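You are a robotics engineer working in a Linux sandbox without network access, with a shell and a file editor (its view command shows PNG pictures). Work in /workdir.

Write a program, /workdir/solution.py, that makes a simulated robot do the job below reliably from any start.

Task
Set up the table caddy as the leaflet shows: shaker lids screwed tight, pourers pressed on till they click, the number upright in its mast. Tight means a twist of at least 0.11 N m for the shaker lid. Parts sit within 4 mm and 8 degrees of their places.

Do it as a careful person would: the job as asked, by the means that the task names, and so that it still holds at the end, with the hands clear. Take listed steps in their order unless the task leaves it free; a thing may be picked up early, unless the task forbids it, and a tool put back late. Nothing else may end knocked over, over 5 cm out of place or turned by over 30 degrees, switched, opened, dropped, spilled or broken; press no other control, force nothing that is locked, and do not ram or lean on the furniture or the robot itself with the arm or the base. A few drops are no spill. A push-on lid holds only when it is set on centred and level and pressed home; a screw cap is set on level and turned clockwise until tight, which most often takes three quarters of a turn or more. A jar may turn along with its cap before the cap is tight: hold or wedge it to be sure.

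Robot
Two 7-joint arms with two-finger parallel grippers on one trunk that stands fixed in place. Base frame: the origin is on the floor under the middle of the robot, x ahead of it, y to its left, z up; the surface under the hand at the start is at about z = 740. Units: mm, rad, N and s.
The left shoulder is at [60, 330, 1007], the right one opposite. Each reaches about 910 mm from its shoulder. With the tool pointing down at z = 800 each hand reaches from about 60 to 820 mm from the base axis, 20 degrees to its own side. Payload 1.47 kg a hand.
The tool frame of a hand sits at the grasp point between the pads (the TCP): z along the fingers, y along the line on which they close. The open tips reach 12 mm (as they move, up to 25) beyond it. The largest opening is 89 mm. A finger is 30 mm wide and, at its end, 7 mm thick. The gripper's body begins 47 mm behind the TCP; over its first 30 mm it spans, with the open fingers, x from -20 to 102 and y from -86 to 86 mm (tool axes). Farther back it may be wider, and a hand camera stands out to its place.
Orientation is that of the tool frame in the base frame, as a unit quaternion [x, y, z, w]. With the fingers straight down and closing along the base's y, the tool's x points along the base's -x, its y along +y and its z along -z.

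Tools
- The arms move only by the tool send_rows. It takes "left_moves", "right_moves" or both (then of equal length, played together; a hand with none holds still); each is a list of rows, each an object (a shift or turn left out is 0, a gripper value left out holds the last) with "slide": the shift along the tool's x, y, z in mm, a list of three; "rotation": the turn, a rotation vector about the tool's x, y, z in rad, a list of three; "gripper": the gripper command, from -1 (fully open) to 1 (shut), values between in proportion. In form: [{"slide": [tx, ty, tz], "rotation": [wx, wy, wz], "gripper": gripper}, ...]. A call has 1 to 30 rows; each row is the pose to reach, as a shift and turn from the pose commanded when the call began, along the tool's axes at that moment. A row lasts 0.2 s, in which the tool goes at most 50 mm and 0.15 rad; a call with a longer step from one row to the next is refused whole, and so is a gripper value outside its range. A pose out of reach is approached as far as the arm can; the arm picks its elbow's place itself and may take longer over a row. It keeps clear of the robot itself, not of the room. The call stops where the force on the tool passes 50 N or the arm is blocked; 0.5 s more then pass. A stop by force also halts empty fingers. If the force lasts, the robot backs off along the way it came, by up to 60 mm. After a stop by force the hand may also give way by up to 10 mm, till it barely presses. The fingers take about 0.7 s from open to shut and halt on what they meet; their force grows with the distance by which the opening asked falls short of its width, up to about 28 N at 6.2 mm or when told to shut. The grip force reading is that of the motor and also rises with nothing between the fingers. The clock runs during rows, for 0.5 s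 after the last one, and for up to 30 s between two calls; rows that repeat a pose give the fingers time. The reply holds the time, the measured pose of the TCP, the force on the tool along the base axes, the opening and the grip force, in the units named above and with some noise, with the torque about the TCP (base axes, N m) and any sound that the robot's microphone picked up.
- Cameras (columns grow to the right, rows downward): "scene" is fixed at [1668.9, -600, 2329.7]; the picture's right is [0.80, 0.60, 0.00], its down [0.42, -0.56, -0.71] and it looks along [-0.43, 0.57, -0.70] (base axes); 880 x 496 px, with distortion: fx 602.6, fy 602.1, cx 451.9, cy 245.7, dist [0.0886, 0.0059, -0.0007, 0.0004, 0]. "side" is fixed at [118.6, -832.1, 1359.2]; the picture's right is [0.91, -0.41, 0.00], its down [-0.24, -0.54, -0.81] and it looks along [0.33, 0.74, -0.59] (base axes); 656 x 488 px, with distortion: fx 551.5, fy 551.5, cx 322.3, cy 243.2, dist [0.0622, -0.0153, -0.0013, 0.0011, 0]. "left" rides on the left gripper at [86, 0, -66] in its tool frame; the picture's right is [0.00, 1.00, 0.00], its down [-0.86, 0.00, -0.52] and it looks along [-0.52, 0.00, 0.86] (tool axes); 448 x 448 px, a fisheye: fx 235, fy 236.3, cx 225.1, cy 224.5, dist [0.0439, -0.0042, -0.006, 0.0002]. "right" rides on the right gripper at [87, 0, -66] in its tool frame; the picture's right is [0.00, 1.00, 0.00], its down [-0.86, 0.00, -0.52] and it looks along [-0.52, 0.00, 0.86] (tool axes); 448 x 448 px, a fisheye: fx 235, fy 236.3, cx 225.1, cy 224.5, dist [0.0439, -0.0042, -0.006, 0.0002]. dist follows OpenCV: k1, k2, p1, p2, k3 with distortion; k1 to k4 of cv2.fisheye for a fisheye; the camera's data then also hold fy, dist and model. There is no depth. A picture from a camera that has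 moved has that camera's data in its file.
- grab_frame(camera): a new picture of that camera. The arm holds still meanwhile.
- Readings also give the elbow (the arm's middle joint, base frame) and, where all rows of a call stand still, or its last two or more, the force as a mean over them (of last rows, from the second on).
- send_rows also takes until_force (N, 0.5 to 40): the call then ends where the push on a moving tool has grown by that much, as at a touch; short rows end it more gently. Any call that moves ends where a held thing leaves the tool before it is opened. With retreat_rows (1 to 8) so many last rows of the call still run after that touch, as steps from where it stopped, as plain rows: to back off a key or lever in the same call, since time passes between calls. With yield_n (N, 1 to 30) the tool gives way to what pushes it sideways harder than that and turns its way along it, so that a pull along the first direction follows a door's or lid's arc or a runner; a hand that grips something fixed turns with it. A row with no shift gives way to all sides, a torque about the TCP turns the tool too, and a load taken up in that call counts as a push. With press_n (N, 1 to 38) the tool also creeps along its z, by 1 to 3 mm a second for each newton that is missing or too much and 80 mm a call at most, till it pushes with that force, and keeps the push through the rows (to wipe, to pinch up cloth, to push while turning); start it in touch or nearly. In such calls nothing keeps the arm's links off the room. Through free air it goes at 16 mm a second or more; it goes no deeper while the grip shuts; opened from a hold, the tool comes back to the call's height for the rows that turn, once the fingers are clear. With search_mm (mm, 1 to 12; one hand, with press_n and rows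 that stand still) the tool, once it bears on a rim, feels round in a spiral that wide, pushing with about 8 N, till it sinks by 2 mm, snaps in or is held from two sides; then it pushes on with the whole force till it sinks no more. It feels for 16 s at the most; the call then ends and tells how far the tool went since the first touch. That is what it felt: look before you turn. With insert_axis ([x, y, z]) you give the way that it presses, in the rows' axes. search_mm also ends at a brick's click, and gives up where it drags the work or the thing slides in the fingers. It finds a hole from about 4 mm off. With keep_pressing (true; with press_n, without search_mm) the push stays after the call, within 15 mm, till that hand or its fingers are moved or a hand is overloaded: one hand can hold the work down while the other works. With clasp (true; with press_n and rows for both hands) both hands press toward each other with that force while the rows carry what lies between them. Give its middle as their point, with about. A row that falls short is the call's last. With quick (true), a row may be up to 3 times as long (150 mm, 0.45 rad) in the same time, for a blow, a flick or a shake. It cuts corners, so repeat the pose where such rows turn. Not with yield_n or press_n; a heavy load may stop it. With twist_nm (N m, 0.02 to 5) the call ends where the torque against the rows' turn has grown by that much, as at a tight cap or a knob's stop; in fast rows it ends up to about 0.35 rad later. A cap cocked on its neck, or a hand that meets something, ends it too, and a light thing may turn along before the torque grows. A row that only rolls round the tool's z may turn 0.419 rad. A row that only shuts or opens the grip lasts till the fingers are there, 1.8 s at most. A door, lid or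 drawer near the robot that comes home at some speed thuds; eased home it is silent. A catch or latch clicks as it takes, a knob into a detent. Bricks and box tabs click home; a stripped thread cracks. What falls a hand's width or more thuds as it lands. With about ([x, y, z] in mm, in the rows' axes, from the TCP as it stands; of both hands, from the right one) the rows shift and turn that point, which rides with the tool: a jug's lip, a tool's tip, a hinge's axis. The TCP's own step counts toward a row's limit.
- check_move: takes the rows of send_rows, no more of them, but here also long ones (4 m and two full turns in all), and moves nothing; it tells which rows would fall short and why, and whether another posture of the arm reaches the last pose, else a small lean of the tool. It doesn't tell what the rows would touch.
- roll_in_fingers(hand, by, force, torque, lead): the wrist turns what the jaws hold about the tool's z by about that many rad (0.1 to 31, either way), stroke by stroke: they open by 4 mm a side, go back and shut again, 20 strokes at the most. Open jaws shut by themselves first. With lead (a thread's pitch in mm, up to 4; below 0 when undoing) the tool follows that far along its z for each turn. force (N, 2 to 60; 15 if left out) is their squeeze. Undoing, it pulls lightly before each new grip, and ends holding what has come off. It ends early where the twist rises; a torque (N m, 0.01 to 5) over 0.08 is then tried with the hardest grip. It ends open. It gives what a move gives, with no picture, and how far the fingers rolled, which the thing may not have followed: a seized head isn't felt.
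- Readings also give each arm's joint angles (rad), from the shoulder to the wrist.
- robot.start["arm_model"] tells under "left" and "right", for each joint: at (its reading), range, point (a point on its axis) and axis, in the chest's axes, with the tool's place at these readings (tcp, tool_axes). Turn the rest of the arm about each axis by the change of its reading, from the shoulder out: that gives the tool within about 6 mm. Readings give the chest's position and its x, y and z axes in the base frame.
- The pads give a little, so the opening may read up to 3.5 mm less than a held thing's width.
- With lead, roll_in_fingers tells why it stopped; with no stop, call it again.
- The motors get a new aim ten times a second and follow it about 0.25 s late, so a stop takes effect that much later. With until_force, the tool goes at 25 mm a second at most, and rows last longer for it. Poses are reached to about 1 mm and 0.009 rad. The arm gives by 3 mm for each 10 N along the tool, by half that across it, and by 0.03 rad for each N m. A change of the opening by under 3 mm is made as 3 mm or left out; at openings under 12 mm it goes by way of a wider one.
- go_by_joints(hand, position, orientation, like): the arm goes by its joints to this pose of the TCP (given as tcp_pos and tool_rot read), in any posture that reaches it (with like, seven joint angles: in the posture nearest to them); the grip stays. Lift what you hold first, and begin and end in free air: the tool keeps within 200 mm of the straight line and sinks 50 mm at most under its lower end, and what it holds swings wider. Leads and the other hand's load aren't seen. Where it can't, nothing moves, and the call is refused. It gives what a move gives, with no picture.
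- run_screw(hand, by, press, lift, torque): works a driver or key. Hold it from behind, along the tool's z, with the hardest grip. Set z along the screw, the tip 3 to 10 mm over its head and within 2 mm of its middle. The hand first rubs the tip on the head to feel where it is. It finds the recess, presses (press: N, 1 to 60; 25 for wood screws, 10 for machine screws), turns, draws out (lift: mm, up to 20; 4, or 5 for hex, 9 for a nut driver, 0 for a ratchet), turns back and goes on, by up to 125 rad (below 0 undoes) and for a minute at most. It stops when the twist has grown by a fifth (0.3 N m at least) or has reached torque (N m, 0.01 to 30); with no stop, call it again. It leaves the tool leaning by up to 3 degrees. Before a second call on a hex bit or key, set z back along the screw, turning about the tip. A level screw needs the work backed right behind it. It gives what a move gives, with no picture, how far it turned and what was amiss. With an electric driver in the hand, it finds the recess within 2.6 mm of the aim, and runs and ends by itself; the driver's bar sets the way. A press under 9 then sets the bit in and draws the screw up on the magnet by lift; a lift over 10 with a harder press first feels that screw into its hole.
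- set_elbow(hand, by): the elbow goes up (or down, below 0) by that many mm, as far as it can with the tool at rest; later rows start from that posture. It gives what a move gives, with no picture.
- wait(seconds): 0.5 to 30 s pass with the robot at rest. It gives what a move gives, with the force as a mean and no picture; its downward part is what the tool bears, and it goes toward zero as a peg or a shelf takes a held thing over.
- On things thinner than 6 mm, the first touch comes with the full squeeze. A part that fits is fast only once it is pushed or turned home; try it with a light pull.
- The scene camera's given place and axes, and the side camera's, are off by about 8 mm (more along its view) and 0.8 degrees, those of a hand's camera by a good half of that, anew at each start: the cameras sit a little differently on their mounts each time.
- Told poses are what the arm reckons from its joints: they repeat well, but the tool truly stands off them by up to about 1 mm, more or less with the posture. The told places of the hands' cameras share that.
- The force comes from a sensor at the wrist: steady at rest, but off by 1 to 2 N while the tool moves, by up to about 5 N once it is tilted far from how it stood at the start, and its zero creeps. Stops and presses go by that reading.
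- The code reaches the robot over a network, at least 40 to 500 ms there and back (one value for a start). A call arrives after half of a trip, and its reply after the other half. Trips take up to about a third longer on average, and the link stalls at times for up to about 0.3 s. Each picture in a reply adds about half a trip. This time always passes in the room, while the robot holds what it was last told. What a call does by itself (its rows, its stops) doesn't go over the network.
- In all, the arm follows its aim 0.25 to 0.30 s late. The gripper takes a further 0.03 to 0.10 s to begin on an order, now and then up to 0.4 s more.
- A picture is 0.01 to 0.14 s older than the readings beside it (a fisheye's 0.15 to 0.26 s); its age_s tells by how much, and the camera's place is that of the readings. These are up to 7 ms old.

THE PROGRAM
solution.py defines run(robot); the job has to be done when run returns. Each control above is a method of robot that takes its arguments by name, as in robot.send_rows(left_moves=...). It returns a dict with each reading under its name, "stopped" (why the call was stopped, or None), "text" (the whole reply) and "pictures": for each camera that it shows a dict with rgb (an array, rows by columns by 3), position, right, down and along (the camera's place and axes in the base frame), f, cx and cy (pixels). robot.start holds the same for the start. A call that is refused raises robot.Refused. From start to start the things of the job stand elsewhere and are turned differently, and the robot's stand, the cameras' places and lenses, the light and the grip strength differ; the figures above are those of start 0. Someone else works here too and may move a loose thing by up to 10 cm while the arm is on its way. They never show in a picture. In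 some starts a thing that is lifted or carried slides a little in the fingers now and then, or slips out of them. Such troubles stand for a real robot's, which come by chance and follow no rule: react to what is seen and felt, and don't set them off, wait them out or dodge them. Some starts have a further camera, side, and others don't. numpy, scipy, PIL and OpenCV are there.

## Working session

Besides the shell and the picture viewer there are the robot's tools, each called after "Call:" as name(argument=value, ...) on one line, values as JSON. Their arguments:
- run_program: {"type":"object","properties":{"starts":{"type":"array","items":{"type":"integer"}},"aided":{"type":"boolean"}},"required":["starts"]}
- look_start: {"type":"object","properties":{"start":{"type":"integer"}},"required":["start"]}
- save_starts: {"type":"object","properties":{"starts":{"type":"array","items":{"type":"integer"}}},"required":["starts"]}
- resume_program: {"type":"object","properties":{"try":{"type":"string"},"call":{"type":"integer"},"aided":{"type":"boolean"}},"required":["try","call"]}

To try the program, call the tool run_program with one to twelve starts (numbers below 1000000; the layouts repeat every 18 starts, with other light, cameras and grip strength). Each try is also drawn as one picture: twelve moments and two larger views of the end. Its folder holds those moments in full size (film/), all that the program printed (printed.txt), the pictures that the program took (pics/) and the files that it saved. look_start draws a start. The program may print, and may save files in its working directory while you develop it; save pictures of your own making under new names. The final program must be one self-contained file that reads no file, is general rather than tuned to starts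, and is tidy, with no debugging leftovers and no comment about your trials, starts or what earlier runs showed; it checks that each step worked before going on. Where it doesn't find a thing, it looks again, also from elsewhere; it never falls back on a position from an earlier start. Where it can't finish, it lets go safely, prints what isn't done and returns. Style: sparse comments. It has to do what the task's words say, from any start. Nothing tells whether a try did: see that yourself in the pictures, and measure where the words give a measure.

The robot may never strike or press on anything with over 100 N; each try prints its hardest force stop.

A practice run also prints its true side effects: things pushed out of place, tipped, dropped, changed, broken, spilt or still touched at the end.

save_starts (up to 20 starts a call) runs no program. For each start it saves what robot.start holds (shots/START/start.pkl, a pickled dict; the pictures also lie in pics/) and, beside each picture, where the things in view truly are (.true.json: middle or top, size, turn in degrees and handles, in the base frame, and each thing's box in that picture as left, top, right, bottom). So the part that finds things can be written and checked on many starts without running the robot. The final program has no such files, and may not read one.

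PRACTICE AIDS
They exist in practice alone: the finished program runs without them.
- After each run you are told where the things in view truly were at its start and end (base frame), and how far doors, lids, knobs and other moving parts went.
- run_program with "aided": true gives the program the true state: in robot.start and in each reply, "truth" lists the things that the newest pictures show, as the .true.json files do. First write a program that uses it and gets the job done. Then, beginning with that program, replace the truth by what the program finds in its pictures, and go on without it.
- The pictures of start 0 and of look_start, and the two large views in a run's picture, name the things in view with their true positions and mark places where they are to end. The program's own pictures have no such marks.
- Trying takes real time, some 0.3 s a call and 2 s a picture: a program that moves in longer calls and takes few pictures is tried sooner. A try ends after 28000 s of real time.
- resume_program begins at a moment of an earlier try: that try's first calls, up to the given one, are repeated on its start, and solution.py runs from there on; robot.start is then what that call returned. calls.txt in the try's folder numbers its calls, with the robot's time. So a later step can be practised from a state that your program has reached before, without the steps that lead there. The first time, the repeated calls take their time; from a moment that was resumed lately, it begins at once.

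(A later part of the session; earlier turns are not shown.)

```bash
cd /workdir && cat src/40_hand* src/50_scene*
```

```text
# ---------------------------------------------------------------- an arm with its gripper

def gripper_balls(opening):
    """Centres and radii of balls that cover the gripper, in tool axes."""
    finger = ([(x, 3.7, z, 4) for x in (-11, 0, 11) for z in (-4, -11)] + [(x, 6.5, z, 7) for x in (-8, 8) for z in (-19, -30)]
              + [(x, 12, -42, 12) for x in (-4, 4)] + [(0, 26, -62, 17)])
    body = ([(0, y, -64, 21) for y in (-30, 0, 30)] + [(0, y, -100, 38) for y in (-22, 22)]
            + [(0, 0, z, 46) for z in (-135, -172, -210, -247)] + [(-42, 0, -118, 26)]
            + [(84, y, -66, 21) for y in (-10, 10)] + [(72, 0, -95, 22), (52, 0, -125, 26)])
    return np.array([(x, side * (opening / 2 + y), fingertip(opening) + z, radius)
                     for x, y, z, radius in finger for side in (-1, 1)] + body)


def load_balls(kind, hold):
    """Points that cover a held thing, as balls in tool axes."""
    points = np.vstack([oblong(2 * length, 2 * width, z, step=12)[:, 0] if radius == 0 else ring(radius, z, step=12)[:, 0]
                        for length, width, radius, low, high in SOLIDS[kind] for z in (low, (low + high) / 2)])
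    return np.c_[hold[0] + points @ hold[1].T, np.zeros(len(points))]


def unit(vectors):
    return vectors / (np.linalg.norm(vectors, axis=-1, keepdims=True) + 1e-9)


def dot(a, b):
    return (a * b).sum(-1)


def between(start, end, step=40.0, turn=0.13):
    """Evenly spaced poses after start, up to end."""
    start, end = np.asarray(start, float), np.asarray(end, float)
    count = int(max(np.linalg.norm(end[:3] - start[:3]) / step, np.linalg.norm(end[3:] - start[3:]) / turn)) + 1
    return list(np.linspace(start, end, count + 1)[1:])


class Hand:
    def __init__(self, robot, name):
        self.robot, self.name, self.reply = robot, name, robot.start
        self.side = 1 if name == 'left' else -1
        self.shoulder = np.array(robot.start['chest position']) + [60, 330 * self.side, 0]
        self.mount, self.tint = np.zeros(6), None
        self.held, self.hold, self.picked = None, None, None
        self.aim, self.clicks = (self.tcp, self.tool), 0

    def reading(self, key):
        return np.array(self.reply[f'{self.name}_{key}'], float)

    @property
    def tcp(self):
        return self.reading('tcp_pos')

    @property
    def tool(self):
        return Rotation.from_quat(self.reading('tool_rot')).as_matrix()

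    @property
    def opening(self):
        return float(np.clip(self.reading('grip_width'), 0, OPEN))

    @property
    def force(self):
        return self.reading('mean force' if f'{self.name}_mean force' in self.reply else 'ft_force')

    @property
    def wrench(self):
        return np.r_[self.force, self.reading('wrist_torque')]

    @property
    def pose(self):
        return np.r_[self.tcp, angles_of(self.tool)[:2]]

    @property
    def roll(self):
        return self.side * self.reading('joint angles')[6]

    def rows(self, poses):
        origin, tool = self.aim
        rows, last = [], np.zeros(3)
        for pose in poses:
            turn = Rotation.from_matrix(tool.T @ tool_of(pose)).as_rotvec()
            last = min(turn, turn - 2 * PI * unit(turn), key=lambda vector: np.linalg.norm(vector - last))
            rows.append({'slide': ((pose[:3] - origin) @ tool).tolist(), 'rotation': last.tolist()})
        return rows

    def call(self, rows, **options):
        """Plays rows; returns why they were stopped, if they were."""
        self.reply = self.robot.send_rows(**{f'{self.name}_moves': rows}, **options)
        stopped = self.reply['stopped'] or ''
        if stopped or 'press_n' in options or any('out of reach' in key for key in self.reply):
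            self.aim = self.tcp, self.tool
        elif 'slide' in rows[-1]:
            origin, tool = self.aim
            self.aim = origin + tool @ rows[-1]['slide'], tool @ Rotation.from_rotvec(rows[-1]['rotation']).as_matrix()
        self.clicks += 'snap' in str(self.reply.get('heard'))
        if self.held:
            thing = self.held
            thing.position, thing.frame = self.tcp + self.tool @ self.hold[0], self.tool @ self.hold[1]
            if 'left the tool' in stopped:
                self.reply = self.robot.wait(seconds=1)
            if self.opening < 1:
                self.held = None
                raise Trouble(f'the {thing.name} slipped out of the hand')
        return stopped

    def follow(self, poses, **options):
        for first in range(0, len(poses), 20):
            part = list(poses[first:first + 20])
            stopped = self.call(self.rows(part + part[-1:] * 2), **options)
            if stopped:
                return stopped
            if np.linalg.norm(self.aim[0] - part[-1][:3]) > 8 or np.abs(self.aim[1] - tool_of(part[-1])).max() > 0.08:
                return 'out of reach'
        return None

    def near(self, pose):
        """The present pose, with its yaw counted from the side of this one."""
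        here = self.pose
        here[3] = pose[3] + wrap(here[3] - pose[3])
        return here

    def line_to(self, pose, step=30.0, **options):
        return self.follow(between(self.near(pose), pose, step), **options)

    def move(self, pose, step=30.0, **options):
        stopped = self.line_to(pose, step, **options)
        if stopped:
            raise Trouble(f'the {self.name} hand was stopped: {stopped}')

    def grip(self, opening):
        self.call([{'gripper': 1 - 2 * opening / OPEN}])
        if abs(self.opening - opening) > 2:
            self.call([{}] * 2)

    def search(self):
        """Feels round for the hole on whose rim the held thing stands."""
        self.call([{}] * 3, press_n=6, search_mm=4, insert_axis=(-UP @ self.tool).tolist())

    def look(self):
        if np.linalg.norm(self.aim[0] - self.tcp) > 1.2:
            self.aim = self.tcp, self.tool
        view = View(self.robot.grab_frame(camera=self.name)['pictures'][self.name], self.tcp, self.tool, self.opening, self.mount)
        view.balance(np.median(unit(view.counter_colours()), 0) if self.tint is None else self.tint)
        return view

    def calibrate(self, views, caddy):
        tint = np.median(unit(np.vstack([view.counter_colours() for view in views])), 0)
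        for view in views:
            view.balance(tint)
        mount, caddy, misfits = calibrate(views, caddy)
        if max(misfits) > 0.7:
            raise Trouble('the pictures of the caddy do not agree')
        self.mount, self.tint = mount, tint
        return caddy

    def can_follow(self, poses):
        try:
            return 'fall short' not in self.robot.check_move(**{f'{self.name}_moves': self.rows(poses)})['text']
        except self.robot.Refused:
            return False

    def posture(self, poses):
        """Spare reach, bend of the wrist, roll of the last joint and balls along the forearm, with the elbow up."""
        tool = tool_of(poses)
        along = tool[..., 2]
        flange = poses[..., :3] - 247 * along - self.shoulder
        outward = unit(flange - dot(flange, along)[..., None] * along)
        wrist = flange - 76 * outward
        stretch = np.linalg.norm(wrist, axis=-1)
        corner = np.arccos(np.clip((stretch ** 2 + 351.2 ** 2 - 297.7 ** 2) / (2 * 351.2 * stretch), -1, 1))
        bend = np.arctan2(-dot(wrist, along), dot(wrist, outward)) + 77.25 * DEG - corner
        roll = np.arctan2(dot(outward, tool[..., 1]), dot(outward, tool[..., 0]))
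        back = unit(-wrist)
        forearm = np.cos(corner)[..., None] * back + np.sin(corner)[..., None] * unit(UP - back[..., 2:] * back)
        return 649 - stretch, bend, roll, self.shoulder + wrist[..., None, :] + forearm[..., None, :] * [[0], [70], [140]]

    def strain(self, poses):
        """How awkward poses are for the arm; infinite where they are out of its reach."""
        spare, bend, roll, _ = self.posture(poses)
        cost = (3 * np.exp(-np.maximum(spare, 0) / 25) + 6 * np.maximum(0.65 - bend, 0) + 3 * np.maximum(bend - 2.1, 0)
                + 1.5 * np.maximum(np.abs(roll) - 1.6, 0) ** 2 + np.maximum(spare - 420, 0) / 25)
        return np.where((spare > 6) & (bend > 0.25) & (bend < 2.7) & (np.abs(roll) < 2.8), cost, np.inf)

    def gaps(self, poses, things, opening, load=None):
        """For each pose, how far the hand and its load stay from each thing and, last, from the counter."""
        balls = gripper_balls(opening) if load is None else np.vstack([gripper_balls(opening), load])
        centres = poses[..., None, :3] + np.einsum('...ij,nj->...ni', tool_of(poses), balls[:, :3])
        centres = np.concatenate([centres, self.posture(poses)[3]], -2).astype(np.float32)
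        radii = np.r_[balls[:, 3], 55, 55, 55]
        return np.stack([(thing.distance(centres) - radii).min(-1) for thing in things]
                        + [(centres[..., 2] - radii).min(-1) - TABLE], -1)

    def routes(self, start, goal, things, opening, load, margin, roll=None):
        """Ways from start to goal that rise over all things in between, the best first."""
        found = []
        roll = self.posture(start)[2] if roll is None else roll
        for turn, level in product((0, -2 * PI, 2 * PI), (False, True)):
            end = np.r_[goal[:3], start[3] + wrap(goal[3] - start[3]) + turn, goal[4]]
            stops = [start, end]
            if level:
                stops[1:1] = [np.r_[0.8 * a[:3] + 0.2 * b[:3], a[3], 0] for a, b in ((start, end), (end, start))]
            straight = np.array([start] + [pose for a, b in zip(stops, stops[1:]) for pose in between(a, b, 28)])
            share = np.linspace(0, 1, len(straight))
            for pull in (0, 70, 150, 240):
                path = straight - np.outer(np.sin(PI * share) * pull, [1, 0, 0, 0, 0])
                rolls = np.unwrap(self.posture(path)[2])
                rolls += roll + wrap(rolls[0] - roll) - rolls[0]
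                if np.abs(rolls).max() > max(2.9, abs(rolls[0]) + 0.05) or path[:, 0].min() < min(start[0], goal[0], 280) - 1:
                    continue
                lifts = np.arange(0, 300, 12.0)
                tight = self.gaps(path[:, None] + np.outer(lifts, [0, 0, 1, 0, 0]), things, opening, load).min(-1) < margin
                floor = path[:, 2] + np.where(tight, lifts + 12, 0).max(1)
                floor = (floor - 14 * np.maximum(np.abs(share - share[:, None]) * (len(share) - 1) - 1, 0)).max(1)
                path[:, 2] = np.minimum(np.maximum.accumulate(floor), np.maximum.accumulate(floor[::-1])[::-1])
                spare, bend, _, _ = self.posture(path)
                if not tight[:, -1].any() and spare.min() > 0 and bend.min() > min(0.15, bend[0] - 0.02):
                    strain = 60 * np.exp(-spare.min() / 20) + 60 * max(0.4 - bend.min(), 0)
                    found.append((path[:, 2].mean() + 0.25 * pull + 20 * level + strain, path))
                    if path[:, 2].max() < max(start[2], goal[2]) + 60 and spare.min() > 30 and bend.min() > 0.4:
                        break
        return [path for _, path in sorted(found, key=lambda entry: entry[0])]

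    def travel(self, goal, things):
        """Goes to a pose: straight up, across above everything on the way, and straight down."""
        load = load_balls(self.held.kind, self.hold) if self.held else None
        for margin in 32 if self.held else 40, 22, 12:
            for path in self.routes(self.pose, goal, things, self.opening, load, margin, self.roll):
                if not self.can_follow(sparse(path) + [goal]):
                    continue
                if path[0, 2] > self.tcp[2] + 4:
                    self.move(path[0])
                stopped = self.follow([pose for a, b in zip(path, path[1:]) for pose in between(a, b, 45, 0.135)])
                if stopped:
                    raise Trouble(f'the {self.name} hand was stopped: {stopped}')
                if path[-1, 2] > goal[2] + 1:
                    self.move(goal, 30 if path[-1, 2] > goal[2] + 150 else 5, until_force=12)
                return
        raise Trouble(f'the {self.name} hand has no way there')


def sparse(path, count=10):
    return list(path[np.unique(np.linspace(0, len(path) - 1, count).round().astype(int))])


# ---------------------------------------------------------------- what stands where

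COUNTER = ((190, -700), (980, 480))
PARTS = {'shaker': SHAKERS, 'cruet': CRUETS, 'mast': ['mast'], 'card': ['card'], 'lid': ['lid'] * 3, 'pourer': ['pourer'] * 2}
SURE = {'caddy': 0.5, 'holder': 0.33, 'shaker': 0.36, 'cruet': 0.36, 'lid': 0.4, 'pourer': 0.42, 'mast': 0.36, 'card': 0.36}
SEATED = 0.3


class Scene:
    def __init__(self):
        self.things = []
        self.counter = None

    def get(self, name):
        return next((thing for thing in self.things if thing.name == name), None)

    def loose(self, kind):
        return [thing for thing in self.things if thing.kind == kind and thing.base is None]

    def on(self, base):
        return [thing for thing in self.things if thing.base is base]

    def but(self, *these):
        return [thing for thing in self.things if thing not in these]

    def shift(self, thing, position, frame):
        """Moves a thing along with all that rests in it."""
        turn = frame @ thing.frame.T
        for other in self.on(thing):
            self.shift(other, position + turn @ (other.position - thing.position), turn @ other.frame)
        thing.position, thing.frame = position, frame

    def taken(self, *but):
        def test(points):
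            low = points * [1, 1, 0] + (TABLE + 10) * UP
            return np.min([thing.distance(low) for thing in self.but(*but)], 0) < 8
        return test

    def hidden(self, thing):
        """A test for the points of a thing that others cover in a picture."""
        def test(points, view):
            rays = points[:, None] + unit(view.eye - points)[:, None] * np.arange(8, 190, 4.0)[:, None]
            covered = np.zeros(len(points), bool)
            for other in self.but(thing):
                if other.distance(rays[::6, ::4]).min() < 30:
                    covered |= (other.distance(rays) < 1.5).any(1)
            return covered
        return test

    def track(self, thing, views, span, yaw=0.0, start=None):
        """Fits a thing near where it is taken to be; span gives the shifts and turns allowed, in level axes with this yaw."""
        ways, basis, start = np.flatnonzero(span), spin(yaw), start or thing
        pivot = start.position + start.frame[:, 2] * GRIP_HEIGHT.get(thing.kind, 0)

        def pose(values):
            six = np.zeros(6)
            six[ways] = values
            turn = Rotation.from_rotvec(basis @ six[3:]).as_matrix()
            return pivot + basis @ six[:3] + turn @ (start.position - pivot), turn @ start.frame

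        span = (np.array(span) * [1, 1, 1, DEG, DEG, DEG])[ways]
        if thing.kind == 'lid' and ways[-1] == 5:
            return fit_lid(views, pose, np.zeros(len(ways) - 1), span[:-1], self.hidden(thing))
        return fit(views, SHAPES[thing.kind], pose, np.zeros(len(ways)), span, self.hidden(thing))

    def measure(self, thing, views, reach=12):
        """Updates a thing's place; along a slot, the slot tells it better than a picture."""
        turn = {'shaker': 0, 'cruet': 0, 'caddy': 4, 'holder': 4, 'pourer': 12}.get(thing.kind, 6)
        slotted = thing.kind in FLAT and thing.base is not None
        found = self.track(thing, views, (0 if slotted else reach, reach, 0, 0, 0, turn), thing.yaw)
        as_expected = np.linalg.norm(found.position - thing.position) < 2
        if found.score < SURE[thing.kind] * (0.8 if as_expected else 1) or found.seen < 0.15:
            raise Lost(thing)
        self.shift(thing, found.position, found.frame)

    def still_there(self, thing, view):
        try:
            self.measure(thing, [view])
        except Lost:
            return False
        return True

    def sight(self, thing, view):
        """Where a thing appears in this very picture; its height is left free so that the camera's errors drop out."""
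        self.measure(thing, [view], 5)
        if thing.kind == 'mast':
            return thing
        found = self.track(thing, [view], (1.5, 1.5, 2, 0.5, 0.5, 0.5) if thing.kind == 'caddy' else (1.5, 1.5, 2, 0, 0, 0))
        return replace(thing, position=found.position, frame=found.frame)

    def measure_held(self, hand, view):
        """Finds how the held thing has slid in the fingers; a long slide or a tilt has to fit clearly better."""
        thing, yaw, fits = hand.held, hand.pose[3], []
        from_above = abs(unit(thing.position - view.eye)[2]) > 0.4
        in_depth = from_above and thing.kind not in FLAT
        for drop, tip in product((0, 14, 26), (0, 8)):
            start = replace(thing, position=thing.position - drop * UP)
            rough = self.track(thing, [view], (6 * in_depth, 0, 8, 0, tip, 0), yaw, start)
            found = self.track(thing, [view], (1.5 * in_depth, 2 * from_above, 1.5, 0, tip / 4, 0), yaw, rough)
            fits.append(replace(found, score=found.score - 0.06 * bool(tip) - 0.04 * bool(drop)))
        found = max(fits, key=score_of)
        if found.score < SURE[thing.kind] - 0.06:
            raise Trouble(f'the {thing.name} is not seen well in the hand')
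        thing.position, thing.frame = found.position, found.frame
        hand.hold = (thing.position - hand.tcp) @ hand.tool, hand.tool.T @ thing.frame

    def put(self, name, found):
        if not self.get(name):
            self.things.append(Thing(name, name, found.position, found.frame))
        self.shift(self.get(name), found.position, found.frame)

    def shown(self, thing, views):
        """How well the pictures show a thing in its seat."""
        near = nearest_views(views, thing.point(z=GRIP_HEIGHT[thing.kind]), 4)
        turn = 0 if thing.kind in ('shaker', 'cruet', 'pourer') else 4
        return self.track(thing, near, (4, 4, 4 * (thing.kind == 'lid'), 0, 0, turn)).score

    def look_in_seats(self, name, kind, views):
        """Whether a part sits in one of the seats for it that are taken to be empty."""
        options = []
        for base, foot in SEATS[name].items():
            base = self.get(base)
            if base and name not in [thing.name for thing in self.on(base)]:
                thing = Thing(name, kind, base.point(*foot), base.frame, base)
                options.append((self.shown(thing, views), thing))
        score, thing = max(options, key=lambda option: option[0], default=(0, None))
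        self.things += [thing] * int(score > SEATED)
        return score > SEATED

    def take_stock(self, views, caddy):
        """Finds all things anew; returns the names of those not found."""
        self.things = [thing for thing in self.things if thing.base or thing.kind not in PARTS]
        self.put('caddy', caddy)
        self.put('leaflet', find_leaflet(views, ((480, -400), (1000, 450))))
        self.put('holder', find_holder(views, COUNTER, self.get('holder')))
        for thing in sorted(self.things, key=lambda thing: -thing.position[2]):
            if thing.base and not thing.base.closed and not self.on(thing) and self.shown(thing, views) < SEATED:
                self.things.remove(thing)
        missing = []
        for kind, names in PARTS.items():
            names = list(names)
            for thing in self.things:
                if thing.kind == kind:
                    names.remove(thing.name)
            if names and kind not in FLAT:
                for name, found in find_loose(views, COUNTER, kind, self.taken()):
                    if name in names and found.score > 0.33:
                        names.remove(name)
                        self.things.append(Thing(name, kind, found.position, found.frame))
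            missing += [name for name in names if not self.look_in_seats(name, kind, views)]
        return missing

    def free_spots(self, thing, near):
        """Places between the things as they first stood, and so on the counter: roomy ones, spread out, near a point."""
        spots = np.array([(x, y, TABLE) for x in range(250, 800, 35) for y in range(-500, 300, 35)
                          if cv2.pointPolygonTest(self.counter, (x, y), True) > 10], float)
        room = np.min([other.distance(spots + 12 * UP) for other in self.but(thing)], 0)
        chosen = []
        for index in np.argsort(np.linalg.norm(spots - near, axis=1) / 8 - np.minimum(room, 100)):
            if room[index] > 42 and len(chosen) < 12 and all(np.linalg.norm(spots[index] - spot) > 60 for spot in chosen):
                chosen.append(spots[index])
        return chosen
```

```bash
cd /workdir && cat src/60_plan* src/70_moves*
```

```text
# ---------------------------------------------------------------- choosing hand and grasp

YAWS = np.arange(-180, 180, 10) * DEG
LEANS = np.array([0, 8, 16, 24, 32, -8, -16]) * DEG
JAWS = {'shaker': 66, 'cruet': 60, 'lid': 64, 'pourer': 50, 'mast': 36, 'card': 28}
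HOVER = {'shaker': 55, 'cruet': 70, 'lid': 45, 'pourer': 50, 'mast': 45, 'card': 45}


@dataclass
class Goal:
    """Where a thing is to go: the place of its foot in a base's axes (or on the counter), and how it may be turned."""
    foot: np.ndarray
    base: object = None
    turns: tuple = ()
    up: np.ndarray = field(default_factory=UP.copy)
    rise: float = 15.0
    back: float = 0.0
    sweep: int = 0

    @property
    def place(self):
        return self.base.point(*self.foot) if self.base else self.foot

    def yaws(self, hold):
        """The hand's yaws that give the thing one of its turns."""
        if not self.turns:
            return YAWS
        way = axes(0.0, self.lean(hold)) @ hold[1][:, 0 if self.up[2] > 0.7 else 2]
        return np.array(self.turns) + (self.base.yaw if self.base else 0) - np.arctan2(way[1], way[0])

    def lean(self, hold):
        up = hold[1] @ self.up
        return np.arctan2(up[0], -up[2])

    def pose(self, hold, yaw):
        yaw, lean = np.broadcast_arrays(yaw, self.lean(hold))
        return np.concatenate([self.place - axes(yaw, lean) @ hold[0], yaw[..., None], lean[..., None]], -1)

    def lookout(self, pose):
        """From where the hand sees both its load and the goal."""
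        return np.concatenate([pose[..., :3] + (self.rise + self.back / 2) * UP - self.back * heading(pose[..., 3]), pose[..., 3:]], -1)


def grasp(thing, yaw, lean):
    """The tool's pose for gripping a thing; for low things the fingers' lower corners just clear the counter."""
    point = thing.point(z=GRIP_HEIGHT[thing.kind])
    across, along = 0.0, {'shaker': 4, 'cruet': 4, 'mast': 9, 'card': 13}.get(thing.kind)
    if along is None:
        across = -7 * np.clip(lean / (25 * DEG), -1, 1)
        room = point[2] - TABLE - 1.5 - (15 - abs(across)) * abs(np.sin(lean))
        along = fingertip(WIDTHS[thing.kind]) - room / np.cos(lean)
    yaw, lean = np.broadcast_arrays(yaw, lean)
    return np.concatenate([point - axes(yaw, lean) @ [across, 0, along], yaw[..., None], lean[..., None]], -1)


def pressing(pourer, yaw, lean):
    """The tool's pose with the lowest edge of the fingertips across the top of a pourer's cap."""
    yaw, lean, edge = *np.broadcast_arrays(yaw, lean), [-15 * np.sign(lean), 0, fingertip(13)]
    return np.concatenate([pourer.point(z=19.7) - axes(yaw, lean) @ edge, yaw[..., None], lean[..., None]], -1)


def hold_of(thing, pose):
    tool = tool_of(pose)
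    return (thing.position - pose[:3]) @ tool, tool.T @ thing.frame


def crowding(gaps):
    things, counter = gaps[..., :-1], gaps[..., -1]
    return np.where((things.min(-1) > 2.5) & (counter > 0), 8 * np.exp(-np.maximum(things, 0) / 6).sum(-1), np.inf)


def pick_costs(hand, poses, kind, things):
    levels = poses[:, None] + np.outer([0, 25, HOVER[kind] + 25], [0, 0, 1, 0, 0])
    return (hand.strain(levels).max(1) + crowding(hand.gaps(levels, things, JAWS[kind])).max(1)
            + np.abs(poses[:, 4]) * (1 if kind == 'pourer' else 3))


def set_costs(hand, kind, hold, goal, things):
    """Cost of each of the goal's yaws; with a sweep, of turning on clockwise from it by so many steps."""
    poses = goal.pose(hold, goal.yaws(hold))
    levels = np.stack([poses, raised(poses, 25), raised(poses, goal.rise + 25), goal.lookout(poses)], 1)
    others = [thing for thing in things if thing is not goal.base or thing.kind in ('caddy', 'holder')]
    costs = hand.strain(levels).max(1) + crowding(hand.gaps(levels, others, WIDTHS[kind] + 13)).max(1)
    if goal.sweep:
        rolls = hand.posture(poses)[2]
        costs = np.where(np.abs(rolls - np.roll(rolls, goal.sweep)) < PI, np.max([np.roll(costs, k) for k in range(goal.sweep + 1)], 0), np.inf)
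    return costs


def grasp_ways(thing, standing_up):
    """Leans and yaws at which a thing may be gripped."""
    if not thing.upright and standing_up:
        return [(lean * DEG, np.array([thing.yaw + PI])) for lean in (48, 55, 62)]
    if thing.upright and thing.kind not in FLAT:
        return [(lean, YAWS) for lean in LEANS]
    return [(lean, np.array([thing.yaw + turn])) for lean in np.r_[LEANS, -24 * DEG] for turn in (0, PI)]


@dataclass
class Move:
    cost: float
    thing: Thing
    hand: Hand
    yaw: float
    lean: float
    set_yaw: float


def moves(hands, thing, goal, things):
    """All ways of taking a thing to a goal with one grasp, the best first."""
    found = []
    for hand in hands:
        for lean, yaws in grasp_ways(thing, goal.up[2] > 0.7):
            poses = grasp(thing, yaws, lean)
            picks = pick_costs(hand, poses, thing.kind, things)
            if np.isfinite(picks).any():
                hold = hold_of(thing, poses[0])
                ends = goal.yaws(hold)
                costs = picks[:, None] + set_costs(hand, thing.kind, hold, goal, things) + 0.2 * np.abs(wrap(yaws[:, None] - ends))
                for pick in np.argsort(costs.min(1))[:9:4]:
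                    found.append(Move(costs[pick].min(), thing, hand, yaws[pick], lean, ends[costs[pick].argmin()]))
    return sorted((move for move in found if np.isfinite(move.cost)), key=lambda move: move.cost)


# ---------------------------------------------------------------- looking, fetching and bringing

class Worker:
    def __init__(self, robot):
        self.hands = [Hand(robot, 'left'), Hand(robot, 'right')]
        self.scene = Scene()

    def obstacles(self, hand, *but):
        other = self.hands[hand is self.hands[0]]
        return self.scene.but(hand.held, *but) + [Thing('hand', 'hand', other.tcp, np.eye(3))]

    def go(self, hand, pose):
        hand.travel(np.array(pose, float), self.obstacles(hand))

    def park(self, hand):
        rest = np.array([310, 450 * hand.side, 1050, 50 * DEG * hand.side, 0])
        if np.linalg.norm(hand.tcp - rest[:3]) > 30:
            self.go(hand, rest)

    def use(self, hand):
        self.park(self.hands[hand is self.hands[0]])

    def survey(self, attempt):
        """Looks over the counter with both hands, calibrates their cameras on the caddy and finds all things."""
        scout, before = self.hands[0], self.scene.get('caddy')
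        self.use(scout)
        self.go(scout, (520, 0, 1060, 0, 10 * DEG))
        scout.grip(OPEN)
        caddy = find_caddy([scout.look()], COUNTER, before)
        x, y = np.clip(caddy[:2], (430, -100), (640, 100))
        views, vary = [], (attempt + 1) % 3 - 1
        for hand in self.hands:
            self.use(hand)
            hand.grip(OPEN)
            side, out, seen = hand.side, 40 - 40 * hand.side, []
            for ahead, aside, z, yaw, lean in (
                    (-70, y * side, 985, 0, 10), (-40, 60, 1030, -30, 15), (-40, 130 + out, 1000, -100, 10),
                    (-30, 250 + out, 1030, 0, 20), (-40, 220 + out, 1000, 80, 10), (-80, 280 + out, 1010, 135, 0)):
                yaw = (yaw - 15 * abs(vary)) * side
                self.go(hand, (x + ahead - 30 * abs(vary), (aside + 45 * vary) * side, z, yaw * DEG, lean * DEG))
                seen.append(hand.look())
            if hand.tint is None:
                caddy = hand.calibrate(seen, caddy)
            views += seen
        caddy = fit(views, caddy_shape, standing(TABLE), find_caddy(views, COUNTER, before), (6, 6, 3 * DEG))
        missing = self.scene.take_stock(views, caddy)
        if missing:
            raise Trouble('not found: ' + ', '.join(missing))
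        if self.scene.counter is None:
            places = [thing.position[:2] for thing in self.scene.things if thing.kind != 'leaflet']
            self.scene.counter = cv2.convexHull(np.float32(places))

    def follow_caddy(self, hand):
        """Finds the caddy again after it was moved, without putting the load down."""
        caddy, views = self.scene.get('caddy'), []
        hand.line_to(raised(hand.pose, 100), 20)
        for aside in -50, 50:
            self.go(hand, (min(caddy.position[0] - 50, 520), caddy.position[1] + aside, 1000, 0, 10 * DEG))
            views.append(hand.look())
        found = fit(views, caddy_shape, standing(TABLE), find_caddy(views, COUNTER, caddy), (6, 6, 3 * DEG))
        if found.score < SURE['caddy']:
            raise Lost(caddy)
        self.scene.put('caddy', found)

    def works(self, move, goal):
        """Whether the arm has a way for the whole of a move."""
        hand, thing = move.hand, move.thing
        pick = grasp(thing, move.yaw, move.lean)
        hover, hold = raised(pick, HOVER[thing.kind]), hold_of(thing, pick)
        end = goal.pose(hold, move.set_yaw)
        there = hand.routes(hand.pose, hover, self.obstacles(hand), JAWS[thing.kind], None, 22, hand.roll)
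        on = hand.routes(hover, goal.lookout(end), self.obstacles(hand, thing), WIDTHS[thing.kind], load_balls(thing.kind, hold), 14)
        return bool(there and on) and hand.can_follow(sparse(there[0]) + [pick] + sparse(on[0]) + [end])

    def choose(self, things, goal, limit=np.inf):
        found = [move for thing in things for move in moves(self.hands, thing, goal, self.scene.but(thing)) if move.cost < limit]
        for move in sorted(found, key=lambda move: move.cost)[:12]:
            self.use(move.hand)
            if self.works(move, goal):
                return move
        return None

    def stopovers(self, thing, goal):
        """Places on the counter from which a thing can be taken to its goal, as goals, the best first."""
        spots = self.scene.free_spots(thing, goal.place)
        options = []
        for spot in spots:
            for yaw in [thing.yaw] if thing.upright else np.arange(0, 360, 40) * DEG:
                turn = spin(yaw - thing.yaw)
                grip = thing.point(z=GRIP_HEIGHT[thing.kind])
                there = replace(thing, position=spot + turn @ (thing.position - [*grip[:2], TABLE]), frame=turn @ thing.frame)
                onward = moves(self.hands, there, goal, self.scene.but(thing))
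                if onward:
                    stop = Goal(there.position, turns=() if thing.upright else (yaw,), up=thing.frame[2])
                    options.append((onward[0].cost + np.linalg.norm(spot[:2] - grip[:2]) / 200, stop))
        return [stop for _, stop in sorted(options, key=lambda option: option[0])]

    def fetch(self, things, goal):
        """Picks up one of these things so that it can go to the goal, laying it elsewhere first if need be."""
        for hand in self.hands:
            if hand.held in things:
                self.scene.measure_held(hand, hand.look())
                return Move(0, hand.held, hand, *hand.pose[3:], hand.pose[3])
        move = self.choose(things, goal, 7)
        for thing in [] if move else things:
            if thing.kind not in FLAT:
                for stop in self.stopovers(thing, goal)[:8]:
                    first = self.choose([thing], stop, 9)
                    if first:
                        self.take(first)
                        self.put_down(first.hand, stop, first.set_yaw)
                        move = self.choose([thing], goal)
                        break
            if move:
                break
        move = move or self.choose(things, goal)
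        if not move:
            raise Trouble(f'no grasp takes the {things[0].name} to its place')
        self.take(move)
        return move

    def take(self, move):
        self.seize(move)
        move.thing.base = None
        move.hand.move(raised(move.hand.pose, 28), 12)

    def seize(self, move):
        hand, thing, kind = move.hand, move.thing, move.thing.kind
        offset = 0.0 if thing.upright and kind not in FLAT else 1.0
        yaw = move.yaw - offset * thing.yaw

        def pose():
            return grasp(thing, yaw + offset * thing.yaw, move.lean)

        hand.grip(JAWS[kind])
        self.go(hand, raised(pose(), HOVER[kind]))
        view = hand.look()
        if thing.base:
            self.scene.measure(thing.base.base or thing.base, [view])
        self.scene.measure(thing, [view], 4 if thing.base else 12)
        hand.move(raised(pose(), HOVER[kind] - 12))
        if hand.line_to(pose(), 5, until_force=8) and hand.tcp[2] > pose()[2] + 2.5:
            hand.move(raised(hand.pose, HOVER[kind]))
            raise Lost(thing)
        self.scene.measure(thing, [hand.look()], 5)
        hand.call([{'gripper': 1}])
        if not -3.8 < hand.opening - WIDTHS[kind] < 2 or hand.opening < 1:
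            hand.grip(JAWS[kind])
            hand.move(raised(hand.pose, HOVER[kind]))
            raise Lost(thing)
        position, frame = hold_of(thing, hand.pose)
        grip = position + GRIP_HEIGHT[kind] * frame[:, 2]
        if kind in FLAT or not thing.upright:
            axis = frame[:, 0 if thing.upright else 2]
            frame = Rotation.align_vectors([axis * [1, 0, 1]], [axis])[0].as_matrix() @ frame
        hand.held, hand.picked = thing, hand.pose
        hand.hold = grip * [1, 0, 1] - GRIP_HEIGHT[kind] * frame[:, 2], frame

    def bring(self, hand, goal, yaw):
        """Carries the held thing to just above its goal; returns the goal as it was seen and the tool's pose at it."""
        kind = hand.held.kind
        for _ in range(5):
            yaws = goal.yaws(hand.hold)
            costs = set_costs(hand, kind, hand.hold, goal, self.obstacles(hand)) + np.abs(wrap(yaws - yaw))
            if not np.isfinite(costs).any():
                raise Trouble(f'the {hand.held.name} cannot be set down as it is held')
            yaw = yaws[costs.argmin()]
            planned = goal.pose(hand.hold, yaw)
            self.go(hand, goal.lookout(planned))
            view = hand.look()
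            self.scene.measure_held(hand, view)
            if goal.base and not self.scene.still_there(self.scene.get('caddy'), view):
                self.follow_caddy(hand)
                continue
            seen = replace(goal, base=self.scene.sight(goal.base, view)) if goal.base else goal
            yaws = seen.yaws(hand.hold)
            pose = seen.pose(hand.hold, yaws[np.abs(wrap(yaws - yaw)).argmin()])
            if np.linalg.norm(pose[:3] - planned[:3]) < 8:
                hand.move(raised(pose, goal.rise), 15)
                return seen, pose
        raise Trouble(f'the place for the {hand.held.name} does not keep still')

    def let_go(self, hand, base):
        thing, hand.held = hand.held, None
        thing.base = base
        hand.follow([hand.pose])
        hand.grip(WIDTHS[thing.kind] + 14)
        hand.move(raised(hand.pose, HOVER[thing.kind]), 15)
        return thing

    def put_down(self, hand, goal, yaw):
        _, pose = self.bring(hand, goal, yaw)
        hand.line_to(raised(pose, -4), 2, until_force=3)
        thing = self.let_go(hand, None)
        grip = thing.point(z=GRIP_HEIGHT[thing.kind])
        thing.position, thing.frame = (standing(TABLE) if thing.upright else lying)([*grip[:2], thing.yaw])
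        self.scene.measure(thing, [hand.look()])

    def put_back(self, hand):
        """Sets the held thing down where it was picked up, by feel."""
        self.use(hand)
        self.go(hand, raised(hand.picked, 50))
        hand.line_to(raised(hand.picked, -3), 3, until_force=3)
        if hand.held.kind in FLAT and hand.tcp[2] > hand.picked[2] + 8:
            hand.search()
        self.let_go(hand, None)
```

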